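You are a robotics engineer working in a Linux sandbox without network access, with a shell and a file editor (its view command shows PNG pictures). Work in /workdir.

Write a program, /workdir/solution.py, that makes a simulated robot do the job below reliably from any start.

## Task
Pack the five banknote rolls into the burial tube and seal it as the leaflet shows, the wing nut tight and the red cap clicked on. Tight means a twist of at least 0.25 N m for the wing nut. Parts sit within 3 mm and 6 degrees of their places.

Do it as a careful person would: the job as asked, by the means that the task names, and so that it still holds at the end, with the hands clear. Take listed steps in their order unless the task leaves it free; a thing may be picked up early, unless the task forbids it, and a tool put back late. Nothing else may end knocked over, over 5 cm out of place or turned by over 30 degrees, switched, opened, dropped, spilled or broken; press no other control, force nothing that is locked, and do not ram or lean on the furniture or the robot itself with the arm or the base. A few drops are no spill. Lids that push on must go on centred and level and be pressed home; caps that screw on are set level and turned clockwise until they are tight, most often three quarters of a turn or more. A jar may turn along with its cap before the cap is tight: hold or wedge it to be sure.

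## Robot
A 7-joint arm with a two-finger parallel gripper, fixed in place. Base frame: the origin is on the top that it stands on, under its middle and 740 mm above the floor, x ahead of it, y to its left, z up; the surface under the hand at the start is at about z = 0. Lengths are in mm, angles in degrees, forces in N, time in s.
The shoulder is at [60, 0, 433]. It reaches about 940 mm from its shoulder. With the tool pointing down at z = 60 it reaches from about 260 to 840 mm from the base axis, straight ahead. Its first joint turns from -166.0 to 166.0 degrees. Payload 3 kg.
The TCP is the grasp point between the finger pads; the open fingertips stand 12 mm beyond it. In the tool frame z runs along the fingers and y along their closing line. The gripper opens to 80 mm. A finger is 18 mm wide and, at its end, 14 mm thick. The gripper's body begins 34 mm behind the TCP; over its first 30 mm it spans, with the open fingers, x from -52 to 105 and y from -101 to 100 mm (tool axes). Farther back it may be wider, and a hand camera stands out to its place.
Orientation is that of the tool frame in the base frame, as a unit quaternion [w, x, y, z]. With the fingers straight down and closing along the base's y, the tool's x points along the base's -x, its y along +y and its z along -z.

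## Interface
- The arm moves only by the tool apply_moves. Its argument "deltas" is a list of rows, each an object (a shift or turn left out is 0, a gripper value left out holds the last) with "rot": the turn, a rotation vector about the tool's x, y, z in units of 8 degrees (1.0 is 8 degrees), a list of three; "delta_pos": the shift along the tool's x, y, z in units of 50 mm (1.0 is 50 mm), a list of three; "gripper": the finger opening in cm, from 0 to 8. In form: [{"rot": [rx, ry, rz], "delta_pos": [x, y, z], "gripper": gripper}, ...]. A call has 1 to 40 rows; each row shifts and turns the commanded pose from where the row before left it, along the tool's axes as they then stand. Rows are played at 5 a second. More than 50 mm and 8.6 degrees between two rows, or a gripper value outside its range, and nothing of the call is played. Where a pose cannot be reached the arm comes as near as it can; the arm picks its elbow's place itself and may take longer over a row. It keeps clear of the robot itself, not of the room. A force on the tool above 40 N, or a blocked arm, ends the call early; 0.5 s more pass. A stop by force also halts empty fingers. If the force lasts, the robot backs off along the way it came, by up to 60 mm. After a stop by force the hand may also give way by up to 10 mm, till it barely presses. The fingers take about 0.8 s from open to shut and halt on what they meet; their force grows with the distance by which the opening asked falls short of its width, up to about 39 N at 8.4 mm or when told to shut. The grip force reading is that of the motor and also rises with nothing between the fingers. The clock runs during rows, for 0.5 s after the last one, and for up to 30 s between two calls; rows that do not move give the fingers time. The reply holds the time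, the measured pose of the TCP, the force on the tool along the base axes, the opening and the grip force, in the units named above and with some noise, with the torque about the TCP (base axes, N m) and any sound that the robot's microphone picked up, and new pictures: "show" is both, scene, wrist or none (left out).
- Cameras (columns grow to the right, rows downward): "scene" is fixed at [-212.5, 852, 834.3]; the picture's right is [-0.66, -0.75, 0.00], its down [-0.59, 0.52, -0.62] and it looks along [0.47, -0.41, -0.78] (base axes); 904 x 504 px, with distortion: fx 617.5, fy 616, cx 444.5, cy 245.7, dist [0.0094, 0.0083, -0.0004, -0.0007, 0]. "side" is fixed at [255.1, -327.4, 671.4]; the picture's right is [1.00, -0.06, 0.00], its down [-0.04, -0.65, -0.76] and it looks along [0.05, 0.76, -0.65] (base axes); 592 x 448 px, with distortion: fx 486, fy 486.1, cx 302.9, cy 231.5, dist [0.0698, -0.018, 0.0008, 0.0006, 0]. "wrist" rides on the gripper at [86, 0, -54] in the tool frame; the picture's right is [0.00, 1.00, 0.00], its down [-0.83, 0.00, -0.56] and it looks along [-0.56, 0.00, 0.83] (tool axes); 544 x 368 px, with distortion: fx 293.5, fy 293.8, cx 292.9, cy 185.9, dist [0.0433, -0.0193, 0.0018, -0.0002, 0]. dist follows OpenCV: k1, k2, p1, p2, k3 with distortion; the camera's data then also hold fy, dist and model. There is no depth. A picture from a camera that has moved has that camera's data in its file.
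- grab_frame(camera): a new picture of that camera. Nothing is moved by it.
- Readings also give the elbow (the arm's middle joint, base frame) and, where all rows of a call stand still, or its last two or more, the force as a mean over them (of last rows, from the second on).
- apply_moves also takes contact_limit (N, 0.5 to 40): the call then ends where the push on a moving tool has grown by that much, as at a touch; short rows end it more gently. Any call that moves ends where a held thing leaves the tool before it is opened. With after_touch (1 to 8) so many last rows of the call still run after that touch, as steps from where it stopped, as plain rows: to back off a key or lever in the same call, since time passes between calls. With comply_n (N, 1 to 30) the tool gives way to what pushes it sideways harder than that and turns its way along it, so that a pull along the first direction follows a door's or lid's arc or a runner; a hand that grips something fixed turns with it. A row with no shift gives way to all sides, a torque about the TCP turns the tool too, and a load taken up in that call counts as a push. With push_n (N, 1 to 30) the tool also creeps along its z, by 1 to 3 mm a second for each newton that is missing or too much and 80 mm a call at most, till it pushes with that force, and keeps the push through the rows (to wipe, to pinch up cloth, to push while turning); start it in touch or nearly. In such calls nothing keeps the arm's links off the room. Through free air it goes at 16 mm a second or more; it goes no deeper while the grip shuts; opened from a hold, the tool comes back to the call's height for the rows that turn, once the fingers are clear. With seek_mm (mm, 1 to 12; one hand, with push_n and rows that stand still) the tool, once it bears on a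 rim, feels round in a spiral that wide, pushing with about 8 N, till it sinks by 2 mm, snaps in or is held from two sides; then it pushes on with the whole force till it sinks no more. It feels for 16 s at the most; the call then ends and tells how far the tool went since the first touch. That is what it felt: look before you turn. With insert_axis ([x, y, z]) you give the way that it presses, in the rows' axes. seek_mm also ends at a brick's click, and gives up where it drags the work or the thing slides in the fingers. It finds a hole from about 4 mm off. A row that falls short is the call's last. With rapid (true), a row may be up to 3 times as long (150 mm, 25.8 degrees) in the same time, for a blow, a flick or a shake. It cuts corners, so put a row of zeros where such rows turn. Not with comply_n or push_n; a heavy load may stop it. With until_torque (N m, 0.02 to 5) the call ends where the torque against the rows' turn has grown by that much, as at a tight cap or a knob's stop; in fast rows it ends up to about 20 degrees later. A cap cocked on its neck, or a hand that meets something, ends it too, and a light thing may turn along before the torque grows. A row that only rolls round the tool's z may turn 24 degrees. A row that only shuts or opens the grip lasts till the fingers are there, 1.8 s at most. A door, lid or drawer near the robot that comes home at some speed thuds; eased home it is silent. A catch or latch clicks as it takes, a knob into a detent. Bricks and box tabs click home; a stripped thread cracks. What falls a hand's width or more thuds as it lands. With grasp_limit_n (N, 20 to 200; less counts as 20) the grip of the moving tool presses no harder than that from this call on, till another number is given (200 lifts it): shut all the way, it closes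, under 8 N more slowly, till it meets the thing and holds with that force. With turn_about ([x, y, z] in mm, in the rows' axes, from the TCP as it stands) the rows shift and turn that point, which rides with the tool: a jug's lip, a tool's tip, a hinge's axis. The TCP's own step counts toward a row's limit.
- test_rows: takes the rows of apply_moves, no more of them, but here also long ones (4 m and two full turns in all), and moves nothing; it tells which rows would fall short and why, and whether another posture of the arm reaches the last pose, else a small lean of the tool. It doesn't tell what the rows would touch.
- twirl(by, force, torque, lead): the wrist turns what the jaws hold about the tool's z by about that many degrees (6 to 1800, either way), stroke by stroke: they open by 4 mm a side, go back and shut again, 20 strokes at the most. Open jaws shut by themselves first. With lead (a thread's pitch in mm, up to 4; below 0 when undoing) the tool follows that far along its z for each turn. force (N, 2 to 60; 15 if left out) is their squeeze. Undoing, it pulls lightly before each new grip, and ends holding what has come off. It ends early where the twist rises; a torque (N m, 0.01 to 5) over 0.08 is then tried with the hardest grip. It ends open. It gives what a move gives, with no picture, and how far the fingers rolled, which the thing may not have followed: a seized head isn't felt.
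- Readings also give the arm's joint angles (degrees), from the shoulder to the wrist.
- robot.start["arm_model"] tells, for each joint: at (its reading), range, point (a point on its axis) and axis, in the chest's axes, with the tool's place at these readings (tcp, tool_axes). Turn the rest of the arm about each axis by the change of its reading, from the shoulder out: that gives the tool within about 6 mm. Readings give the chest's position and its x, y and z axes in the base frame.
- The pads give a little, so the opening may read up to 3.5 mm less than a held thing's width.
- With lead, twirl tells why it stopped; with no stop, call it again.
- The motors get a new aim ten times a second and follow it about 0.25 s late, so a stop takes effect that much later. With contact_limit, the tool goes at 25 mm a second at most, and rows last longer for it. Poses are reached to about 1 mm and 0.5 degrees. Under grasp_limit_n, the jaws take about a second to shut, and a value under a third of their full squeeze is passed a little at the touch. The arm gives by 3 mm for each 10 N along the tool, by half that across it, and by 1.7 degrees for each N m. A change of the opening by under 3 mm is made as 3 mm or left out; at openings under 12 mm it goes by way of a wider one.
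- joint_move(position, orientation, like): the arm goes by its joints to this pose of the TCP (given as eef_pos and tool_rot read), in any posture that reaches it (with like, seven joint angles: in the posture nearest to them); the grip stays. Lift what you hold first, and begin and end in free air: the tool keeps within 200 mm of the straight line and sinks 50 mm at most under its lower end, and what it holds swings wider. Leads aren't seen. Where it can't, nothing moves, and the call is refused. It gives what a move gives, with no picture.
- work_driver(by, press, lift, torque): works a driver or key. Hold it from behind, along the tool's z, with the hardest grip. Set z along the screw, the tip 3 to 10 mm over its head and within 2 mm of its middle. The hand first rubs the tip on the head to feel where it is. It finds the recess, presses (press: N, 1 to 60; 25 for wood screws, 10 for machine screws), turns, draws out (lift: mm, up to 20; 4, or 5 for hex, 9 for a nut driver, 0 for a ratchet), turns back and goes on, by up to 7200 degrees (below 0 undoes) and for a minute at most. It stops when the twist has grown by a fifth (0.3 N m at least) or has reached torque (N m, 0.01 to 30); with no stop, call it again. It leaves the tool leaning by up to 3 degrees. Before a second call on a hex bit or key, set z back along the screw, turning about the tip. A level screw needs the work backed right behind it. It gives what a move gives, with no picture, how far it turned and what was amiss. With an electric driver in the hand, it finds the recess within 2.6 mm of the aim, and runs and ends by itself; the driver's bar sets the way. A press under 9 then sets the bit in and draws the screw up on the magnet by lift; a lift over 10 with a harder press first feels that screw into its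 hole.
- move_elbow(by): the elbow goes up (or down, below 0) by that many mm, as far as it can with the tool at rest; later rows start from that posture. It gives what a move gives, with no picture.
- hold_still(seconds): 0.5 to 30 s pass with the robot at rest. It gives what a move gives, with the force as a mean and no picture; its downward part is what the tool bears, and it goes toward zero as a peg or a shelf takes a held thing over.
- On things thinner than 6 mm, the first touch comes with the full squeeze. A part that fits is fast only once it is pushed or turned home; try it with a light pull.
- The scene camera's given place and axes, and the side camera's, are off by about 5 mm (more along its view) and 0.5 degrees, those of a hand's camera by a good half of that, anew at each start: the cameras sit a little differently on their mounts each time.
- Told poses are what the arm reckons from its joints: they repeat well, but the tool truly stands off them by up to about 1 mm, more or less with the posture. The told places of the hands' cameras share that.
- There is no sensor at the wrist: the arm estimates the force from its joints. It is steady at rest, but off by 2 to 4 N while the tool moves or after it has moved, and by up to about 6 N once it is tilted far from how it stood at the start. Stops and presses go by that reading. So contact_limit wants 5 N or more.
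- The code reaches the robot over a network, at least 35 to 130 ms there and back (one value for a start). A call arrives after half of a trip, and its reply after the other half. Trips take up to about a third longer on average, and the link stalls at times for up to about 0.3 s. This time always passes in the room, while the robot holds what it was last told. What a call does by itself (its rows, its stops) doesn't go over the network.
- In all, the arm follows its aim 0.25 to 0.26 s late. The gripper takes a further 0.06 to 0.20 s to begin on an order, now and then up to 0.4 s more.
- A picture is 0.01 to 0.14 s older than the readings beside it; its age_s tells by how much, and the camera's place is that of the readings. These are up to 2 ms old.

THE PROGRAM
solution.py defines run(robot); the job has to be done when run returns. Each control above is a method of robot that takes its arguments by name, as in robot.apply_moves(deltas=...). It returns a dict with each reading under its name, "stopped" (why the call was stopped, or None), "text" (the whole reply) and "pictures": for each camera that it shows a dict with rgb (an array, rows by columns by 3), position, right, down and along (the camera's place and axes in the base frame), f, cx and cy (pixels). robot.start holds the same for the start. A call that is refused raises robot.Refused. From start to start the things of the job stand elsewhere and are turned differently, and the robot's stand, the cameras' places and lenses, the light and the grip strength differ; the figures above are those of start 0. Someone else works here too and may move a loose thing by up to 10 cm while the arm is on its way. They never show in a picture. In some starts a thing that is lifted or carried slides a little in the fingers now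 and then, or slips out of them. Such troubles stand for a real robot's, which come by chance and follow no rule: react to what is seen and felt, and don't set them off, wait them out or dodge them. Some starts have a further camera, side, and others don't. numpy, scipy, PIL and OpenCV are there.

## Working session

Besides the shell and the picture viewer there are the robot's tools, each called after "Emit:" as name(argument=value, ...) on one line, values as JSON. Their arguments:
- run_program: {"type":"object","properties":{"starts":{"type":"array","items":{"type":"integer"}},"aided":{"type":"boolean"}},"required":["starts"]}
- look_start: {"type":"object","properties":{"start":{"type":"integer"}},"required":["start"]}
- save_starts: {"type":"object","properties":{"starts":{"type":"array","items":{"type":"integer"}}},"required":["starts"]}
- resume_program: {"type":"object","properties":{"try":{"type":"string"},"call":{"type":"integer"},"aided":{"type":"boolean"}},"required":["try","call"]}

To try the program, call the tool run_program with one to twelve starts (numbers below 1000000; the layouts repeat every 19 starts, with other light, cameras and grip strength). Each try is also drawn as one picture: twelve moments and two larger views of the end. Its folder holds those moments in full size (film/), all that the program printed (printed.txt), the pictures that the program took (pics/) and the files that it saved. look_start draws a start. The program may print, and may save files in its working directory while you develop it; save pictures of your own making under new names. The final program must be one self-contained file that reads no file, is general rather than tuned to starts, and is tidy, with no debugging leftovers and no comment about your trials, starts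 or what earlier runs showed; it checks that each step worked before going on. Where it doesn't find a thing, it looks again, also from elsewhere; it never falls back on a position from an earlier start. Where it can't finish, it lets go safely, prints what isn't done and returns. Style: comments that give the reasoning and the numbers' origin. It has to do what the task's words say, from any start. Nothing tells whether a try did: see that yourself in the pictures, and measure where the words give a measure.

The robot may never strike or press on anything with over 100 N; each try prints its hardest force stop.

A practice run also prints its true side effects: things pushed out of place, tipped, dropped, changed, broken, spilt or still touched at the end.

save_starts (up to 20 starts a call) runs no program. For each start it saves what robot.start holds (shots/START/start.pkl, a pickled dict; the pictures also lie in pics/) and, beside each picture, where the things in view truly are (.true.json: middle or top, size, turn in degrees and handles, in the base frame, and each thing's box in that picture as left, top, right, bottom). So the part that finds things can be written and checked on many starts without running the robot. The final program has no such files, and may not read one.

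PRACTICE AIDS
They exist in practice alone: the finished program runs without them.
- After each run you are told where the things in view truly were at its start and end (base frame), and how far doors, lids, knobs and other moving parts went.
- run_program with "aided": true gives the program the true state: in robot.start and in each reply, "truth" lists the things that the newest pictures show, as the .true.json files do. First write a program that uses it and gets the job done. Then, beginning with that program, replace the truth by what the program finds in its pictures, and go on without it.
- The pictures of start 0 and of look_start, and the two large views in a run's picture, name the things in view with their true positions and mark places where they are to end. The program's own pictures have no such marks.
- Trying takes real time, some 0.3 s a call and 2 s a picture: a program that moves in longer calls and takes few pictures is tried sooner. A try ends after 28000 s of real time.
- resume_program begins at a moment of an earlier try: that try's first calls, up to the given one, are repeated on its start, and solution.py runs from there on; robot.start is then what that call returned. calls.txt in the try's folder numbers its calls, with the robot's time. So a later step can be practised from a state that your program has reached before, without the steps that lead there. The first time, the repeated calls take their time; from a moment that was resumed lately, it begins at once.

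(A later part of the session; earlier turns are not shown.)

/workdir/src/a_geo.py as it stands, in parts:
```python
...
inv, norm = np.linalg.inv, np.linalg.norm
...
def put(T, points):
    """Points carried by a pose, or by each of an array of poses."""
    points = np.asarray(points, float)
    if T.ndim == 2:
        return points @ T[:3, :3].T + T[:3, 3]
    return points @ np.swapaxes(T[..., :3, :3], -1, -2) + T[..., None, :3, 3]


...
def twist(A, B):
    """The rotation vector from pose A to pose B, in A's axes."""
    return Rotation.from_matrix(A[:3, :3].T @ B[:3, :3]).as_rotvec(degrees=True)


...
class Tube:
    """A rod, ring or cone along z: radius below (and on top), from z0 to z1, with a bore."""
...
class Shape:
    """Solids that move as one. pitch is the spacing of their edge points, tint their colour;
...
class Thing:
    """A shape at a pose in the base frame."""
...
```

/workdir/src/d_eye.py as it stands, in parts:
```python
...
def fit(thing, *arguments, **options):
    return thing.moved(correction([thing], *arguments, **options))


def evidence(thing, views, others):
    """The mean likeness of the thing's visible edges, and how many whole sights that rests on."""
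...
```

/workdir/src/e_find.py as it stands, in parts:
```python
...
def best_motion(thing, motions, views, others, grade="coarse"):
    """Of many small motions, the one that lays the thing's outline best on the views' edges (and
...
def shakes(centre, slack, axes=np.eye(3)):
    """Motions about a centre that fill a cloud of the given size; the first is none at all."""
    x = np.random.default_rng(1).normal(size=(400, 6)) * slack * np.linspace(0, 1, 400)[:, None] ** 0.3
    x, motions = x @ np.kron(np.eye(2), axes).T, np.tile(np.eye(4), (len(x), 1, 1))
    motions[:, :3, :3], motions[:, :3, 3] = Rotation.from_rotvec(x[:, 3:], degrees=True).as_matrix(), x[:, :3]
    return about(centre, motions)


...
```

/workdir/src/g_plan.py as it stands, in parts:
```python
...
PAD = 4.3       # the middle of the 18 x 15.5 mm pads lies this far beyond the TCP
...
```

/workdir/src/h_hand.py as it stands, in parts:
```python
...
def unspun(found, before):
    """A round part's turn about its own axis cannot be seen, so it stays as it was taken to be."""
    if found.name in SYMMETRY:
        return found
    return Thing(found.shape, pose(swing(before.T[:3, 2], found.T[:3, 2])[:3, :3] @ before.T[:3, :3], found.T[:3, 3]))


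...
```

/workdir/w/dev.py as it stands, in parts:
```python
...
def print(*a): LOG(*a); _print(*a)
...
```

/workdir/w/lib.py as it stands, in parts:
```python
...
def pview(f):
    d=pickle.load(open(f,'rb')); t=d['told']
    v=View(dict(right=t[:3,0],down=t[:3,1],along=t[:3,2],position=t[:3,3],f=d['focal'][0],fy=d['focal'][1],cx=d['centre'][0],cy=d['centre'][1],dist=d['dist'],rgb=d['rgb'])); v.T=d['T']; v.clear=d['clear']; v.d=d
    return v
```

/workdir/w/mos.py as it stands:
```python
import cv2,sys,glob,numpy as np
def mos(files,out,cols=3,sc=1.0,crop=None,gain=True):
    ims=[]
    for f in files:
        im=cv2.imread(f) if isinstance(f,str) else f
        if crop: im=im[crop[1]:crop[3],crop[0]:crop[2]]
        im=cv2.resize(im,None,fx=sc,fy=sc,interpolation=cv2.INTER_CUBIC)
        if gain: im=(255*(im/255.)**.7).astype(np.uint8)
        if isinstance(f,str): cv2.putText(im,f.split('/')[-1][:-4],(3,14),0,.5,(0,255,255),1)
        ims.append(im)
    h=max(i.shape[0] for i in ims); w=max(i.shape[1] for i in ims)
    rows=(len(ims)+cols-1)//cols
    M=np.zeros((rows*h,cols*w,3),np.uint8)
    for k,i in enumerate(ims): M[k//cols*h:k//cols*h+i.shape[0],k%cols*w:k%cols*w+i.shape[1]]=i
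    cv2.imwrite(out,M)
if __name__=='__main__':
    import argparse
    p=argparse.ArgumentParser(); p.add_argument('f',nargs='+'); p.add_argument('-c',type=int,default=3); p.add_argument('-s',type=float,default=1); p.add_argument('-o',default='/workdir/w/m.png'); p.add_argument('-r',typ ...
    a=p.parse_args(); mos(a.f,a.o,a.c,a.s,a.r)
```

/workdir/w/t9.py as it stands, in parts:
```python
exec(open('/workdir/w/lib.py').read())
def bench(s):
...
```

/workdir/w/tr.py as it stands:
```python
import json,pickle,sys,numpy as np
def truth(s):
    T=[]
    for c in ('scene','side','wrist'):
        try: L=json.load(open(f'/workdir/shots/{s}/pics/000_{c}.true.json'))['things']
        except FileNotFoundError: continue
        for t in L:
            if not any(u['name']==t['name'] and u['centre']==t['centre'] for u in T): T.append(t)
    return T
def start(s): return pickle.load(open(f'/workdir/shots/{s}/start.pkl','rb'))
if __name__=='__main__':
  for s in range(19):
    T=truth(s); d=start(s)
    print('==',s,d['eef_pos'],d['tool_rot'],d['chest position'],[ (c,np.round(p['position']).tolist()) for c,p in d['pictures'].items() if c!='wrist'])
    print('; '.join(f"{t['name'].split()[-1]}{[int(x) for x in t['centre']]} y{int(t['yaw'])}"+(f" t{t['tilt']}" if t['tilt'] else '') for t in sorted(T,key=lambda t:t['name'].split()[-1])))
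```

View /workdir/w/m.png

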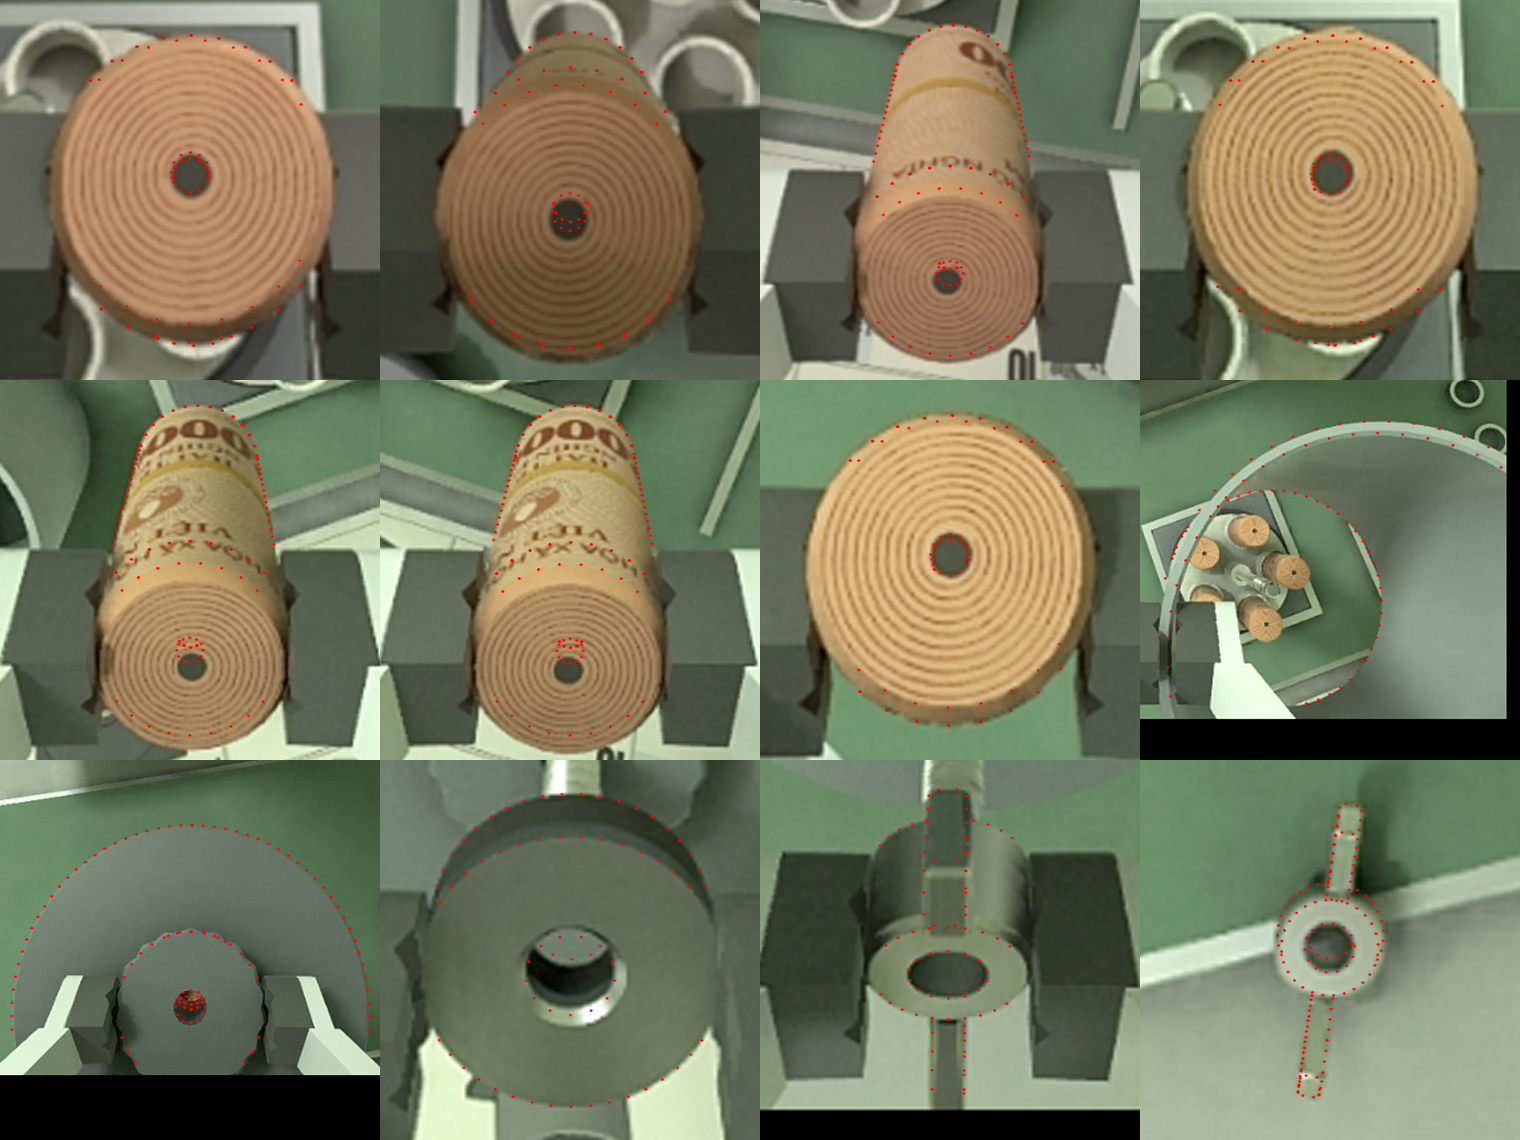

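```bash
cd /workdir; export OMP_NUM_THREADS=1 OPENBLAS_NUM_THREADS=1
cat > w/t10.py <<'E'
exec(open('/workdir/w/lib.py').read())
V=[pview(f'/workdir/runs/011_start{s}/p{n:03d}_inhand.pkl') for s,n in((11,97),(11,115),(11,132),(11,160),(12,98),(12,116),(12,135),(12,158),(12,172))]
def sh(r,c,R): return Shape([Tube(r,0,c,top=R),Tube(R,c,65-c),Tube(R,65-c,65,top=r),Tube(1.55,-.1,65.1)],2.5,'roll')
def fits(S,v):
    tool=v.d['tool']; axes=tool[:3,:3]; thing=Thing(S,v.d['thing'])
    slid = best_motion(thing, shakes(put(tool, Z * PAD), [4, 0.5, 4, 1.5, 6, 1.5], axes), [v], [])[1]
    return thing,[fit(thing, [v], [], [0.8, 0.6, 0.8, 0.5, 0.7, 0.7], (3, 2, 1.5), axes)]+[fit(t, [v], [], [3, 1.5, 3, 2, 5, 2], (6, 4, 3, 2, 1.5), axes) for t in (thing, slid)]
for R,r,c in ((12,10.7,1.5),(12,10.7,2.5),(12,10.5,2),(12,10.9,2),(11.8,10.7,2),(12,10.7,3.5)):
    S=sh(r,c,R); F=[fits(S,v) for v in V]
    print(R,r,c,np.mean([[evidence(t,[v],[])[0] for t in f] for (_,f),v in zip(F,V)],0),[ (f[1].middle-t.middle)[2].round(1).item() for t,f in F])
S=sh(10.7,2.5,12)
for v in V:
    t,F=fits(S,v); print(*[f'{evidence(f,[v],[])[0]:.2f} {(f.middle-t.middle).round(1)} {norm(twist(t.T,unspun(f,t).T)):.1f} |' for f in F])
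E
python3 w/t10.py
```

```text
12 10.7 1.5 [0.41 0.46 0.52] [-0.7, 0.5, 0.9, -1.7, 0.3, 3.6, -0.8, 0.9, 0.3]
12 10.7 2.5 [0.43 0.47 0.5 ] [0.4, 1.6, 2.0, 2.4, 0.9, 3.2, -0.5, 1.5, 1.7]
12 10.5 2 [0.4  0.44 0.51] [0.2, 1.2, 1.8, -0.2, 1.2, 0.6, -2.7, 1.2, 0.9]
12 10.9 2 [0.41 0.44 0.49] [-0.2, 0.8, 2.8, 0.3, 0.5, 3.5, 0.6, 1.0, 0.6]
11.8 10.7 2 [0.4  0.44 0.49] [1.4, 2.2, 4.2, 1.0, 1.5, 4.3, -0.7, -3.2, 2.1]
12 10.7 3.5 [0.41 0.45 0.49] [1.5, 4.6, 1.9, -1.1, 1.7, 2.2, -2.5, 2.0, 2.0]
0.57 [0.1 0.3 0.2] 0.4 | 0.57 [0.1 0.3 0.4] 0.4 | 0.57 [0.1 0.3 0.4] 0.4 |
0.45 [-0.  -0.6 -0.7] 0.4 | 0.51 [-0.1 -0.4  1.6] 0.3 | 0.51 [-0.1 -0.4  1.7] 0.2 |
0.39 [0.2 0.3 0.6] 0.6 | 0.49 [-0.   0.1  2. ] 0.7 | 0.51 [0.3 0.1 1.5] 0.6 |
0.17 [-0.3  0.   0.4] 0.2 | 0.14 [-3.9 -6.6  2.4] 15.1 | 0.39 [-1.6 -3.8  8.6] 4.9 |
0.48 [-0.2 -0.3 -1.7] 0.3 | 0.55 [-0.3 -0.4  0.9] 0.4 | 0.47 [-0.4 -1.1 -4. ] 1.7 |
0.34 [ 0.9 -0.2 -0.4] 0.8 | 0.49 [-0.2  0.3  3.2] 1.3 | 0.49 [-0.1  0.3  3.2] 1.3 |
0.36 [ 0.7  0.1 -0.3] 1.4 | 0.36 [ 0.8  0.1 -0.5] 1.3 | 0.48 [1.  0.2 1.6] 0.2 |
0.60 [ 0.1 -0.1  1.4] 0.1 | 0.61 [-0.4 -1.1  1.5] 2.0 | 0.60 [-0.2 -1.   1.5] 1.7 |
0.48 [-0.   0.1  1.2] 0.3 | 0.48 [-0.2  0.1  1.7] 0.3 | 0.47 [-0.1  0.1  1.4] 0.3 |
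```

```bash
cd /workdir; ls; ls src w runs | head -150; wc -l src/*.py
```

```text
pics
runs
shots
solution.py
src
start0
w
runs:
002_start4
003_start4
004_start4
005_start4
006_start3
006_start5
006_start7
007_start1
007_start16
007_start17
007_start3
007_start4
007_start6
008_start11
009_start11
009_start12
009_start9
010_start11
010_start12
010_start9
011_start11
011_start12
012_start12
013_start12
014_start12
015_start12

src:
a_geo.py
b_parts.py
c_arm.py
d_eye.py
e_find.py
f_bench.py
g_plan.py
h_hand.py
i_job.py

w:
base.py
build.py
cam.py
d1.py
d2.py
d3.py
dev.py
e1.py
e2.py
e3.py
e4.py
emb.py
kin.py
l0.png
l1.png
l2.png
l3.png
lib.py
m.png
m2.png
meas.py
mock.py
mos.py
sc0.png
sc12.png
sc16.png
sc4.png
sc8.png
state.py
t1.py
t10.py
t11.py
t2.py
t3.py
t4.py
t5.py
t6.py
t7.py
t8.py
t9.py
tr.py
  291 src/a_geo.py
   54 src/b_parts.py
  284 src/c_arm.py
  204 src/d_eye.py
  189 src/e_find.py
  194 src/f_bench.py
  142 src/g_plan.py
  151 src/h_hand.py
  108 src/i_job.py
 1617 total
```

```bash
cd /workdir; cat src/a_geo.py src/b_parts.py
```

```text
"""Pack five banknote rolls into the burial tube and seal it, in the leaflet's order:
seal ring, drying puck, roll carrier, rolls, pipe, lid, washer, wing nut, red cap.

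Every part is a small solid model. The models are fitted to the edges in the hand camera's
pictures, and the same models keep the hand and the arm clear of things. Sizes of parts and of
the hand were measured in close pictures. Units: mm, degrees, N; poses are 4 x 4 matrices.
"""
import itertools
from functools import cached_property, lru_cache

import cv2
import numpy as np
from scipy.spatial import ConvexHull
from scipy.spatial.transform import Rotation

X, Y, Z = np.eye(3)
inv, norm = np.linalg.inv, np.linalg.norm


class Trouble(Exception):
    """A step did not work as planned; it may be tried again after a new look."""


# ---------------------------------------------------------------------------------------------
# Poses

def pose(rotation=np.eye(3), place=(0, 0, 0)):
    T = np.eye(4)
    T[:3, :3], T[:3, 3] = rotation, place
    return T


def shift(vector):
    return pose(place=vector)


def turn(vector):
    """The pose of a rotation vector in degrees."""
    return pose(Rotation.from_rotvec(vector, degrees=True).as_matrix())


def spin(axis, angle):
    """Rotation matrices about a coordinate axis (0, 1 or 2), for any array of angles."""
    c, s = np.cos(np.radians(angle)), np.sin(np.radians(angle))
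    i, j = (axis + 1) % 3, (axis + 2) % 3
    R = np.zeros(np.shape(angle) + (3, 3))
    R[..., axis, axis], R[..., i, i], R[..., j, j], R[..., j, i], R[..., i, j] = 1, c, c, s, -s
    return R


def put(T, points):
    """Points carried by a pose, or by each of an array of poses."""
    points = np.asarray(points, float)
    if T.ndim == 2:
        return points @ T[:3, :3].T + T[:3, 3]
    return points @ np.swapaxes(T[..., :3, :3], -1, -2) + T[..., None, :3, 3]


def unit(v):
    return v / (norm(v, axis=-1, keepdims=True) + 1e-9)


def wrap(angle, period=360):
    return (angle + period / 2) % period - period / 2


def heading_of(v):
    return np.degrees(np.arctan2(v[1], v[0]))


def tilt_of(T):
    return np.degrees(np.arccos(np.clip(T[2, 2], -1, 1)))


def twist(A, B):
    """The rotation vector from pose A to pose B, in A's axes."""
    return Rotation.from_matrix(A[:3, :3].T @ B[:3, :3]).as_rotvec(degrees=True)


def swing(a, b):
    """The shortest turn that takes direction a to direction b."""
    axis = np.cross(a, b)
    return turn(unit(axis) * np.degrees(np.arctan2(norm(axis), np.dot(a, b))))


def about(point, T):
    """The motion T made about a point instead of the origin."""
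    return shift(point) @ T @ shift(-np.asarray(point))


def raised(T, height):
    return shift(Z * height) @ T


def between(A, B, stride, sweep):
    """Poses after A up to B, no more than stride mm and sweep degrees apart."""
    way, bend = B[:3, 3] - A[:3, 3], twist(A, B)
    count = max(1, int(np.ceil(max(norm(way) / stride, norm(bend) / sweep) - 1e-6)))
    return [shift(way * k / count) @ A @ turn(bend * k / count) for k in range(1, count + 1)]


def stance(heading, lean=0.0):
    """A tool pose with the fingers down. The hand camera looks toward the heading; with lean
    above 0 the hand leans that way, which lifts the camera's side."""
    return pose(spin(2, heading) @ spin(1, lean) @ np.diag([-1.0, 1.0, -1.0]))


# ---------------------------------------------------------------------------------------------
# Solids

def line_points(a, b, pitch):
    """Points along a line, short of its ends, with their tangents."""
    a, b = np.asarray(a, float), np.asarray(b, float)
    count = max(1, int(norm(b - a) / pitch))
    return a + np.outer((np.arange(count) + 0.5) / count, b - a), np.tile(unit(b - a), (count, 1))


class Tube:
    """A rod, ring or cone along z: radius below (and on top), from z0 to z1, with a bore."""

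    def __init__(self, radius, z0, z1, bore=0.0, top=None, at=(0.0, 0.0)):
        self.radius, self.z0, self.z1, self.bore, self.at = radius, z0, z1, bore, np.array(at)
        self.slope = 0.0 if top is None else (top - radius) / (z1 - z0)

    def radius_at(self, z):
        return self.radius + self.slope * (z - self.z0)

    def distance(self, P):
        rho, z = np.hypot(P[..., 0] - self.at[0], P[..., 1] - self.at[1]), P[..., 2]
        side = rho - (self.radius_at(np.clip(z, self.z0, self.z1)) if self.slope else self.radius)
        if self.bore:
            side = np.maximum(side, self.bore - rho)
        end = np.maximum(self.z0 - z, z - self.z1)
        return np.where((side > 0) & (end > 0), np.hypot(side, end), np.maximum(side, end))

    def blocks(self, P, D, grow):
        """Whether the lines from P to P + D pass through the solid, grown by so much."""
        p, d = P[:, :2] - self.at, D[:, :2]
        a, b = (d * d).sum(1) + 1e-9, (p * d).sum(1)
        radius = min(self.radius, self.radius_at(self.z1)) + grow
        half = np.sqrt(np.maximum(b * b - a * ((p * p).sum(1) - radius ** 2), 0))
        ends = (np.array([[self.z0 - grow], [self.z1 + grow]]) - P[:, 2]) / (D[:, 2] + 1e-9)
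        first = np.maximum(np.maximum((-b - half) / a, ends.min(0)), 0)
        last = np.minimum(np.minimum((-b + half) / a, ends.max(0)), 1)
        widest = np.maximum(norm(p + d * first[:, None], axis=1), norm(p + d * last[:, None], axis=1))
        return (first < last) & (widest > (self.bore and self.bore - grow))

    def creases(self, pitch):
        for z in (self.z0, self.z1):
            for r in filter(None, (self.radius_at(z), self.bore)):
                a = np.linspace(0, 2 * np.pi, max(12, int(2 * np.pi * r / pitch)), endpoint=False)
                out = np.c_[np.cos(a), np.sin(a), 0 * a]
                yield np.r_[self.at, z] + r * out, np.cross(Z, out)

    def limbs(self, eye, pitch):
        """The two lines where the round side turns away from the eye."""
        off = eye[:2] - self.at
        cosine = self.radius_at(eye[2]) / (norm(off) + 1e-9)
        if abs(cosine) < 1:
            for a in np.arctan2(off[1], off[0]) + np.arccos(cosine) * np.array([1, -1]):
                out = np.array([np.cos(a), np.sin(a)])
                ends = [np.r_[self.at + out * self.radius_at(z), z] for z in (self.z0, self.z1)]
                yield line_points(*ends, pitch)


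class Block:
    """The convex solid round some corners. Its distance errs on the near side."""

    def __init__(self, corners):
        self.corners = np.array(corners, float)
        self.planes = np.unique(ConvexHull(self.corners).equations.round(4) + 0.0, axis=0)

    def distance(self, P):
        flat = self.planes[:, :3] @ P.reshape(-1, 3).T + self.planes[:, 3:]
        return flat.max(0).reshape(P.shape[:-1])

    def blocks(self, P, D, grow):
        outside, rate = self.planes[:, :3] @ P.T + self.planes[:, 3:] - grow, self.planes[:, :3] @ D.T + 1e-9
        meets = -outside / rate
        return np.where(rate < 0, meets, 0).max(0, initial=0) < np.where(rate > 0, meets, 1).min(0, initial=1)

    def creases(self, pitch):
        on = np.abs(self.corners @ self.planes[:, :3].T + self.planes[:, 3]) < 0.1
        for i, j in itertools.combinations(range(len(on)), 2):
            if (on[i] & on[j]).sum() >= 2:
                yield line_points(self.corners[i], self.corners[j], pitch)

    def limbs(self, eye, pitch):
        return ()


def box(xs, ys, zs):
    return Block(list(itertools.product(xs, ys, zs)))


def prism(outline, ys):
    """An outline of (x, z) points drawn out along y."""
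    return Block([(x, y, z) for x, z in outline for y in ys])


def rectangle(half_x, half_y, z, x=0.0, y=0.0):
    corners = [(x + i * half_x, y + j * half_y, z) for i, j in ((1, 1), (-1, 1), (-1, -1), (1, -1))]
    return list(zip(corners, corners[1:] + corners[:1]))


def joined(pieces):
    return tuple(np.concatenate(column) for column in zip(*pieces))


class Shape:
    """Solids that move as one. pitch is the spacing of their edge points, tint their colour;
    lines, if given, are the only edges that pictures are searched for."""

    def __init__(self, solids, pitch=50.0, name=None, tint=None, lines=None):
        self.solids, self.pitch, self.name, self.tint = solids, pitch, name, tint
        self.skin, tangents = joined(piece for s in solids for piece in s.creases(pitch))
        self.drawn = lines is not None
        self.edges = (joined(line_points(a, b, pitch) for a, b in lines) if self.drawn
                      else (self.skin, tangents))
        extent = np.concatenate([self.skin] + [s.corners for s in solids if isinstance(s, Block)])
        self.low, self.high = extent.min(0), extent.max(0)
        self.middle = (self.low + self.high) / 2
        self.radius = norm(extent - self.middle, axis=1).max()

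    def distance(self, P):
        return np.min([s.distance(P) for s in self.solids], axis=0)

    def blocks(self, P, eye, grow=-0.15):
        return np.any([s.blocks(P, eye - P, grow) for s in self.solids], axis=0)

    def outline(self, eye):
        """The edge points and tangents that an eye (in the shape's frame) can see."""
        if self.drawn:
            return self.edges
        P, T = joined([self.edges] + [p for s in self.solids for p in s.limbs(eye, self.pitch)])
        keep = ~self.blocks(P, eye) & (norm(np.cross(unit(eye - P), T), axis=1) > 0.3)
        return P[keep], T[keep]


class Thing:
    """A shape at a pose in the base frame."""

    def __init__(self, shape, T):
        self.shape, self.T, self.name = shape, T, shape.name

    def moved(self, motion):
        return Thing(self.shape, motion @ self.T)

    @property
    def middle(self):
        return put(self.T, self.shape.middle)

    @cached_property
    def skin(self):
        return put(self.T, self.shape.skin)

    @cached_property
    def bounds(self):
        corners = put(self.T, list(itertools.product(*zip(self.shape.low, self.shape.high))))
        return corners.min(0), corners.max(0)


def gap(points, things, radii=0.0, far=40.0):
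    """For each set of points (the last axis but one), the least distance to any of the things.
    Gaps wider than far are of no interest."""
    least = np.full(points.shape[:-1], far) + radii
    flat, out = points.reshape(-1, 3), least.reshape(-1)
    slack = far + np.max(radii)
    low, high = flat.min(0) - slack, flat.max(0) + slack
    for thing in things:
        shape = thing.shape
        if (thing.bounds[0] > high).any() or (thing.bounds[1] < low).any():
            continue
        local = thing.T[:3, :3].T @ flat.T - (thing.T[:3, 3] @ thing.T[:3, :3])[:, None]
        near = np.flatnonzero(((local > shape.low[:, None] - slack)
                               & (local < shape.high[:, None] + slack)).all(0))
        if len(near):
            out[near] = np.minimum(out[near], shape.distance(local[:, near].T))
    return (least - radii).min(-1)


def hidden(points, eye, things, grow=-0.15):
    """Which points lie behind any of the things, as seen from the eye."""
    out, rays = np.zeros(len(points), bool), unit(points - eye)
    for thing in things:
        near = np.flatnonzero(norm(np.cross(rays, thing.middle - eye), axis=1) < thing.shape.radius + grow + 1)
        if len(near):
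            back = inv(thing.T)
            out[near] |= thing.shape.blocks(put(back, points[near]), put(back, eye), grow)
    return out

# ---------------------------------------------------------------------------------------------
# The kit. A part's origin is the middle of its underside, with z up as in the leaflet.

BORE = 4.3                                  # all that goes on the 8 mm rod has this hole
CUPS = [put(turn(Z * 72 * k), X * 35.1) for k in range(5)]
CUP_FLOOR, CUP_RIM = 4.0, 21.5
WING = [(9.0, 1.3), (22.8, 8.2), (24.7, 18.0), (20.3, 21.3), (8.0, 11.5)]

SHAPES = {shape.name: shape for shape in (
    Shape([Tube(58, 0, 6, bore=52.1)], 6, "ring"),
    Shape([Tube(27, 0, 14, bore=4.5)], 3, "puck", "blue"),
    Shape([Tube(50.5, 0, CUP_FLOOR, bore=BORE), Tube(8, CUP_FLOOR, 48, bore=BORE)]
          + [Tube(15.15, CUP_FLOOR, CUP_RIM, bore=12.65, at=c[:2]) for c in CUPS], 5, "carrier"),
    Shape([Tube(11.9, 0, 65, bore=1.55)], 2.5, "roll", "orange"),
    Shape([Tube(55.2, 0, 110, bore=52.1)], 6, "pipe"),
    Shape([Tube(51.5, 0, 10, bore=BORE), Tube(57.8, 10, 16, bore=BORE), Tube(20.5, 16, 31.5, bore=BORE)], 4, "lid"),
    Shape([Tube(15, 0, 9, bore=4.4)], 2, "washer"),
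    Shape([Tube(9.5, 0, 13, bore=4.2, top=8.2), prism(WING, (-1.8, 1.8)),
           prism([(-x, z) for x, z in WING], (-1.8, 1.8))], 1.8, "nut"),
    Shape([Tube(7.4, 0, 20.5, bore=4), Tube(7.4, 20.5, 23, top=4)], 1.5, "cap", "red"))}

# The foot: a square plate, the spigot that ring and pipe go round, and the rod.
PLATE, SPIGOT, ROD_TIP = 10.0, 24.0, 186.0
FOOT = Shape([box((-60, 60), (-60, 60), (0, PLATE)), Tube(51.5, PLATE, SPIGOT, top=49.3),
              Tube(4, SPIGOT, ROD_TIP)], 5)

# Where each part's underside ends, above the foot's: the heights of the parts under it.
SEATS = {"ring": PLATE, "puck": SPIGOT, "carrier": SPIGOT + 14, "pipe": PLATE + 6, "lid": 116.0,
         "washer": 147.5, "nut": 156.5, "cap": 171.0}

# The board's frame: the origin is on the table under its middle, x points to the leaflet, y along
# the board. Fixed on it are the foot's frame, two rails for the ring and five roll holders.
BOARD_TOP, BOARD_HALF = 8.0, np.array([150.0, 350.0])
FOOT_PLACE = np.array([30.0, 0.0, BOARD_TOP])
RAILS = [box((12, 128), (y - 3, y + 3), (BOARD_TOP, 14)) for y in (130, 190)]
HOLDERS = [Tube(17, BOARD_TOP, 16, bore=12.8, at=(x, 295)) for x in range(-110, 111, 55)]
BOARD = Shape([box((-150, 150), (-350, 350), (0, BOARD_TOP))], 10,
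              lines=rectangle(144, 344, BOARD_TOP) + rectangle(68.6, 68.6, 16, 30)
              + rectangle(60.8, 60.8, 16, 30))
FRAME = Shape([box((-38.6, 98.6), (-68.6, 68.6), (BOARD_TOP, 16))], 4,
              lines=rectangle(68.6, 68.6, 16, 30) + rectangle(60.8, 60.8, 16, 30))
FITTINGS = Shape(RAILS + HOLDERS, 6)

# The leaflet leans back at 60 degrees on a prop; the origin is under its lower edge.
CARD = [(0, -210, 5), (0, 210, 5), (148, 210, 266), (148, -210, 266)]
LEAFLET = Shape([prism([(-3, 0), (195, 0), (153, 266), (148, 266)], (-210, 210))], 10,
                lines=list(zip(CARD, CARD[1:] + CARD[:1])))
LEAFLET_PLACE = np.array([169.5, 0.0, 0.0])

# The table, and the two walls of the corner it stands in (the board's frame).
TABLE = Shape([box((-1500, 1500), (-1500, 1500), (-300, 0))], 500)
WALLS = Shape([box((365, 900), (-1500, 1500), (0, 1500)), box((-1500, 900), (620, 1200), (0, 1500))], 500)
```

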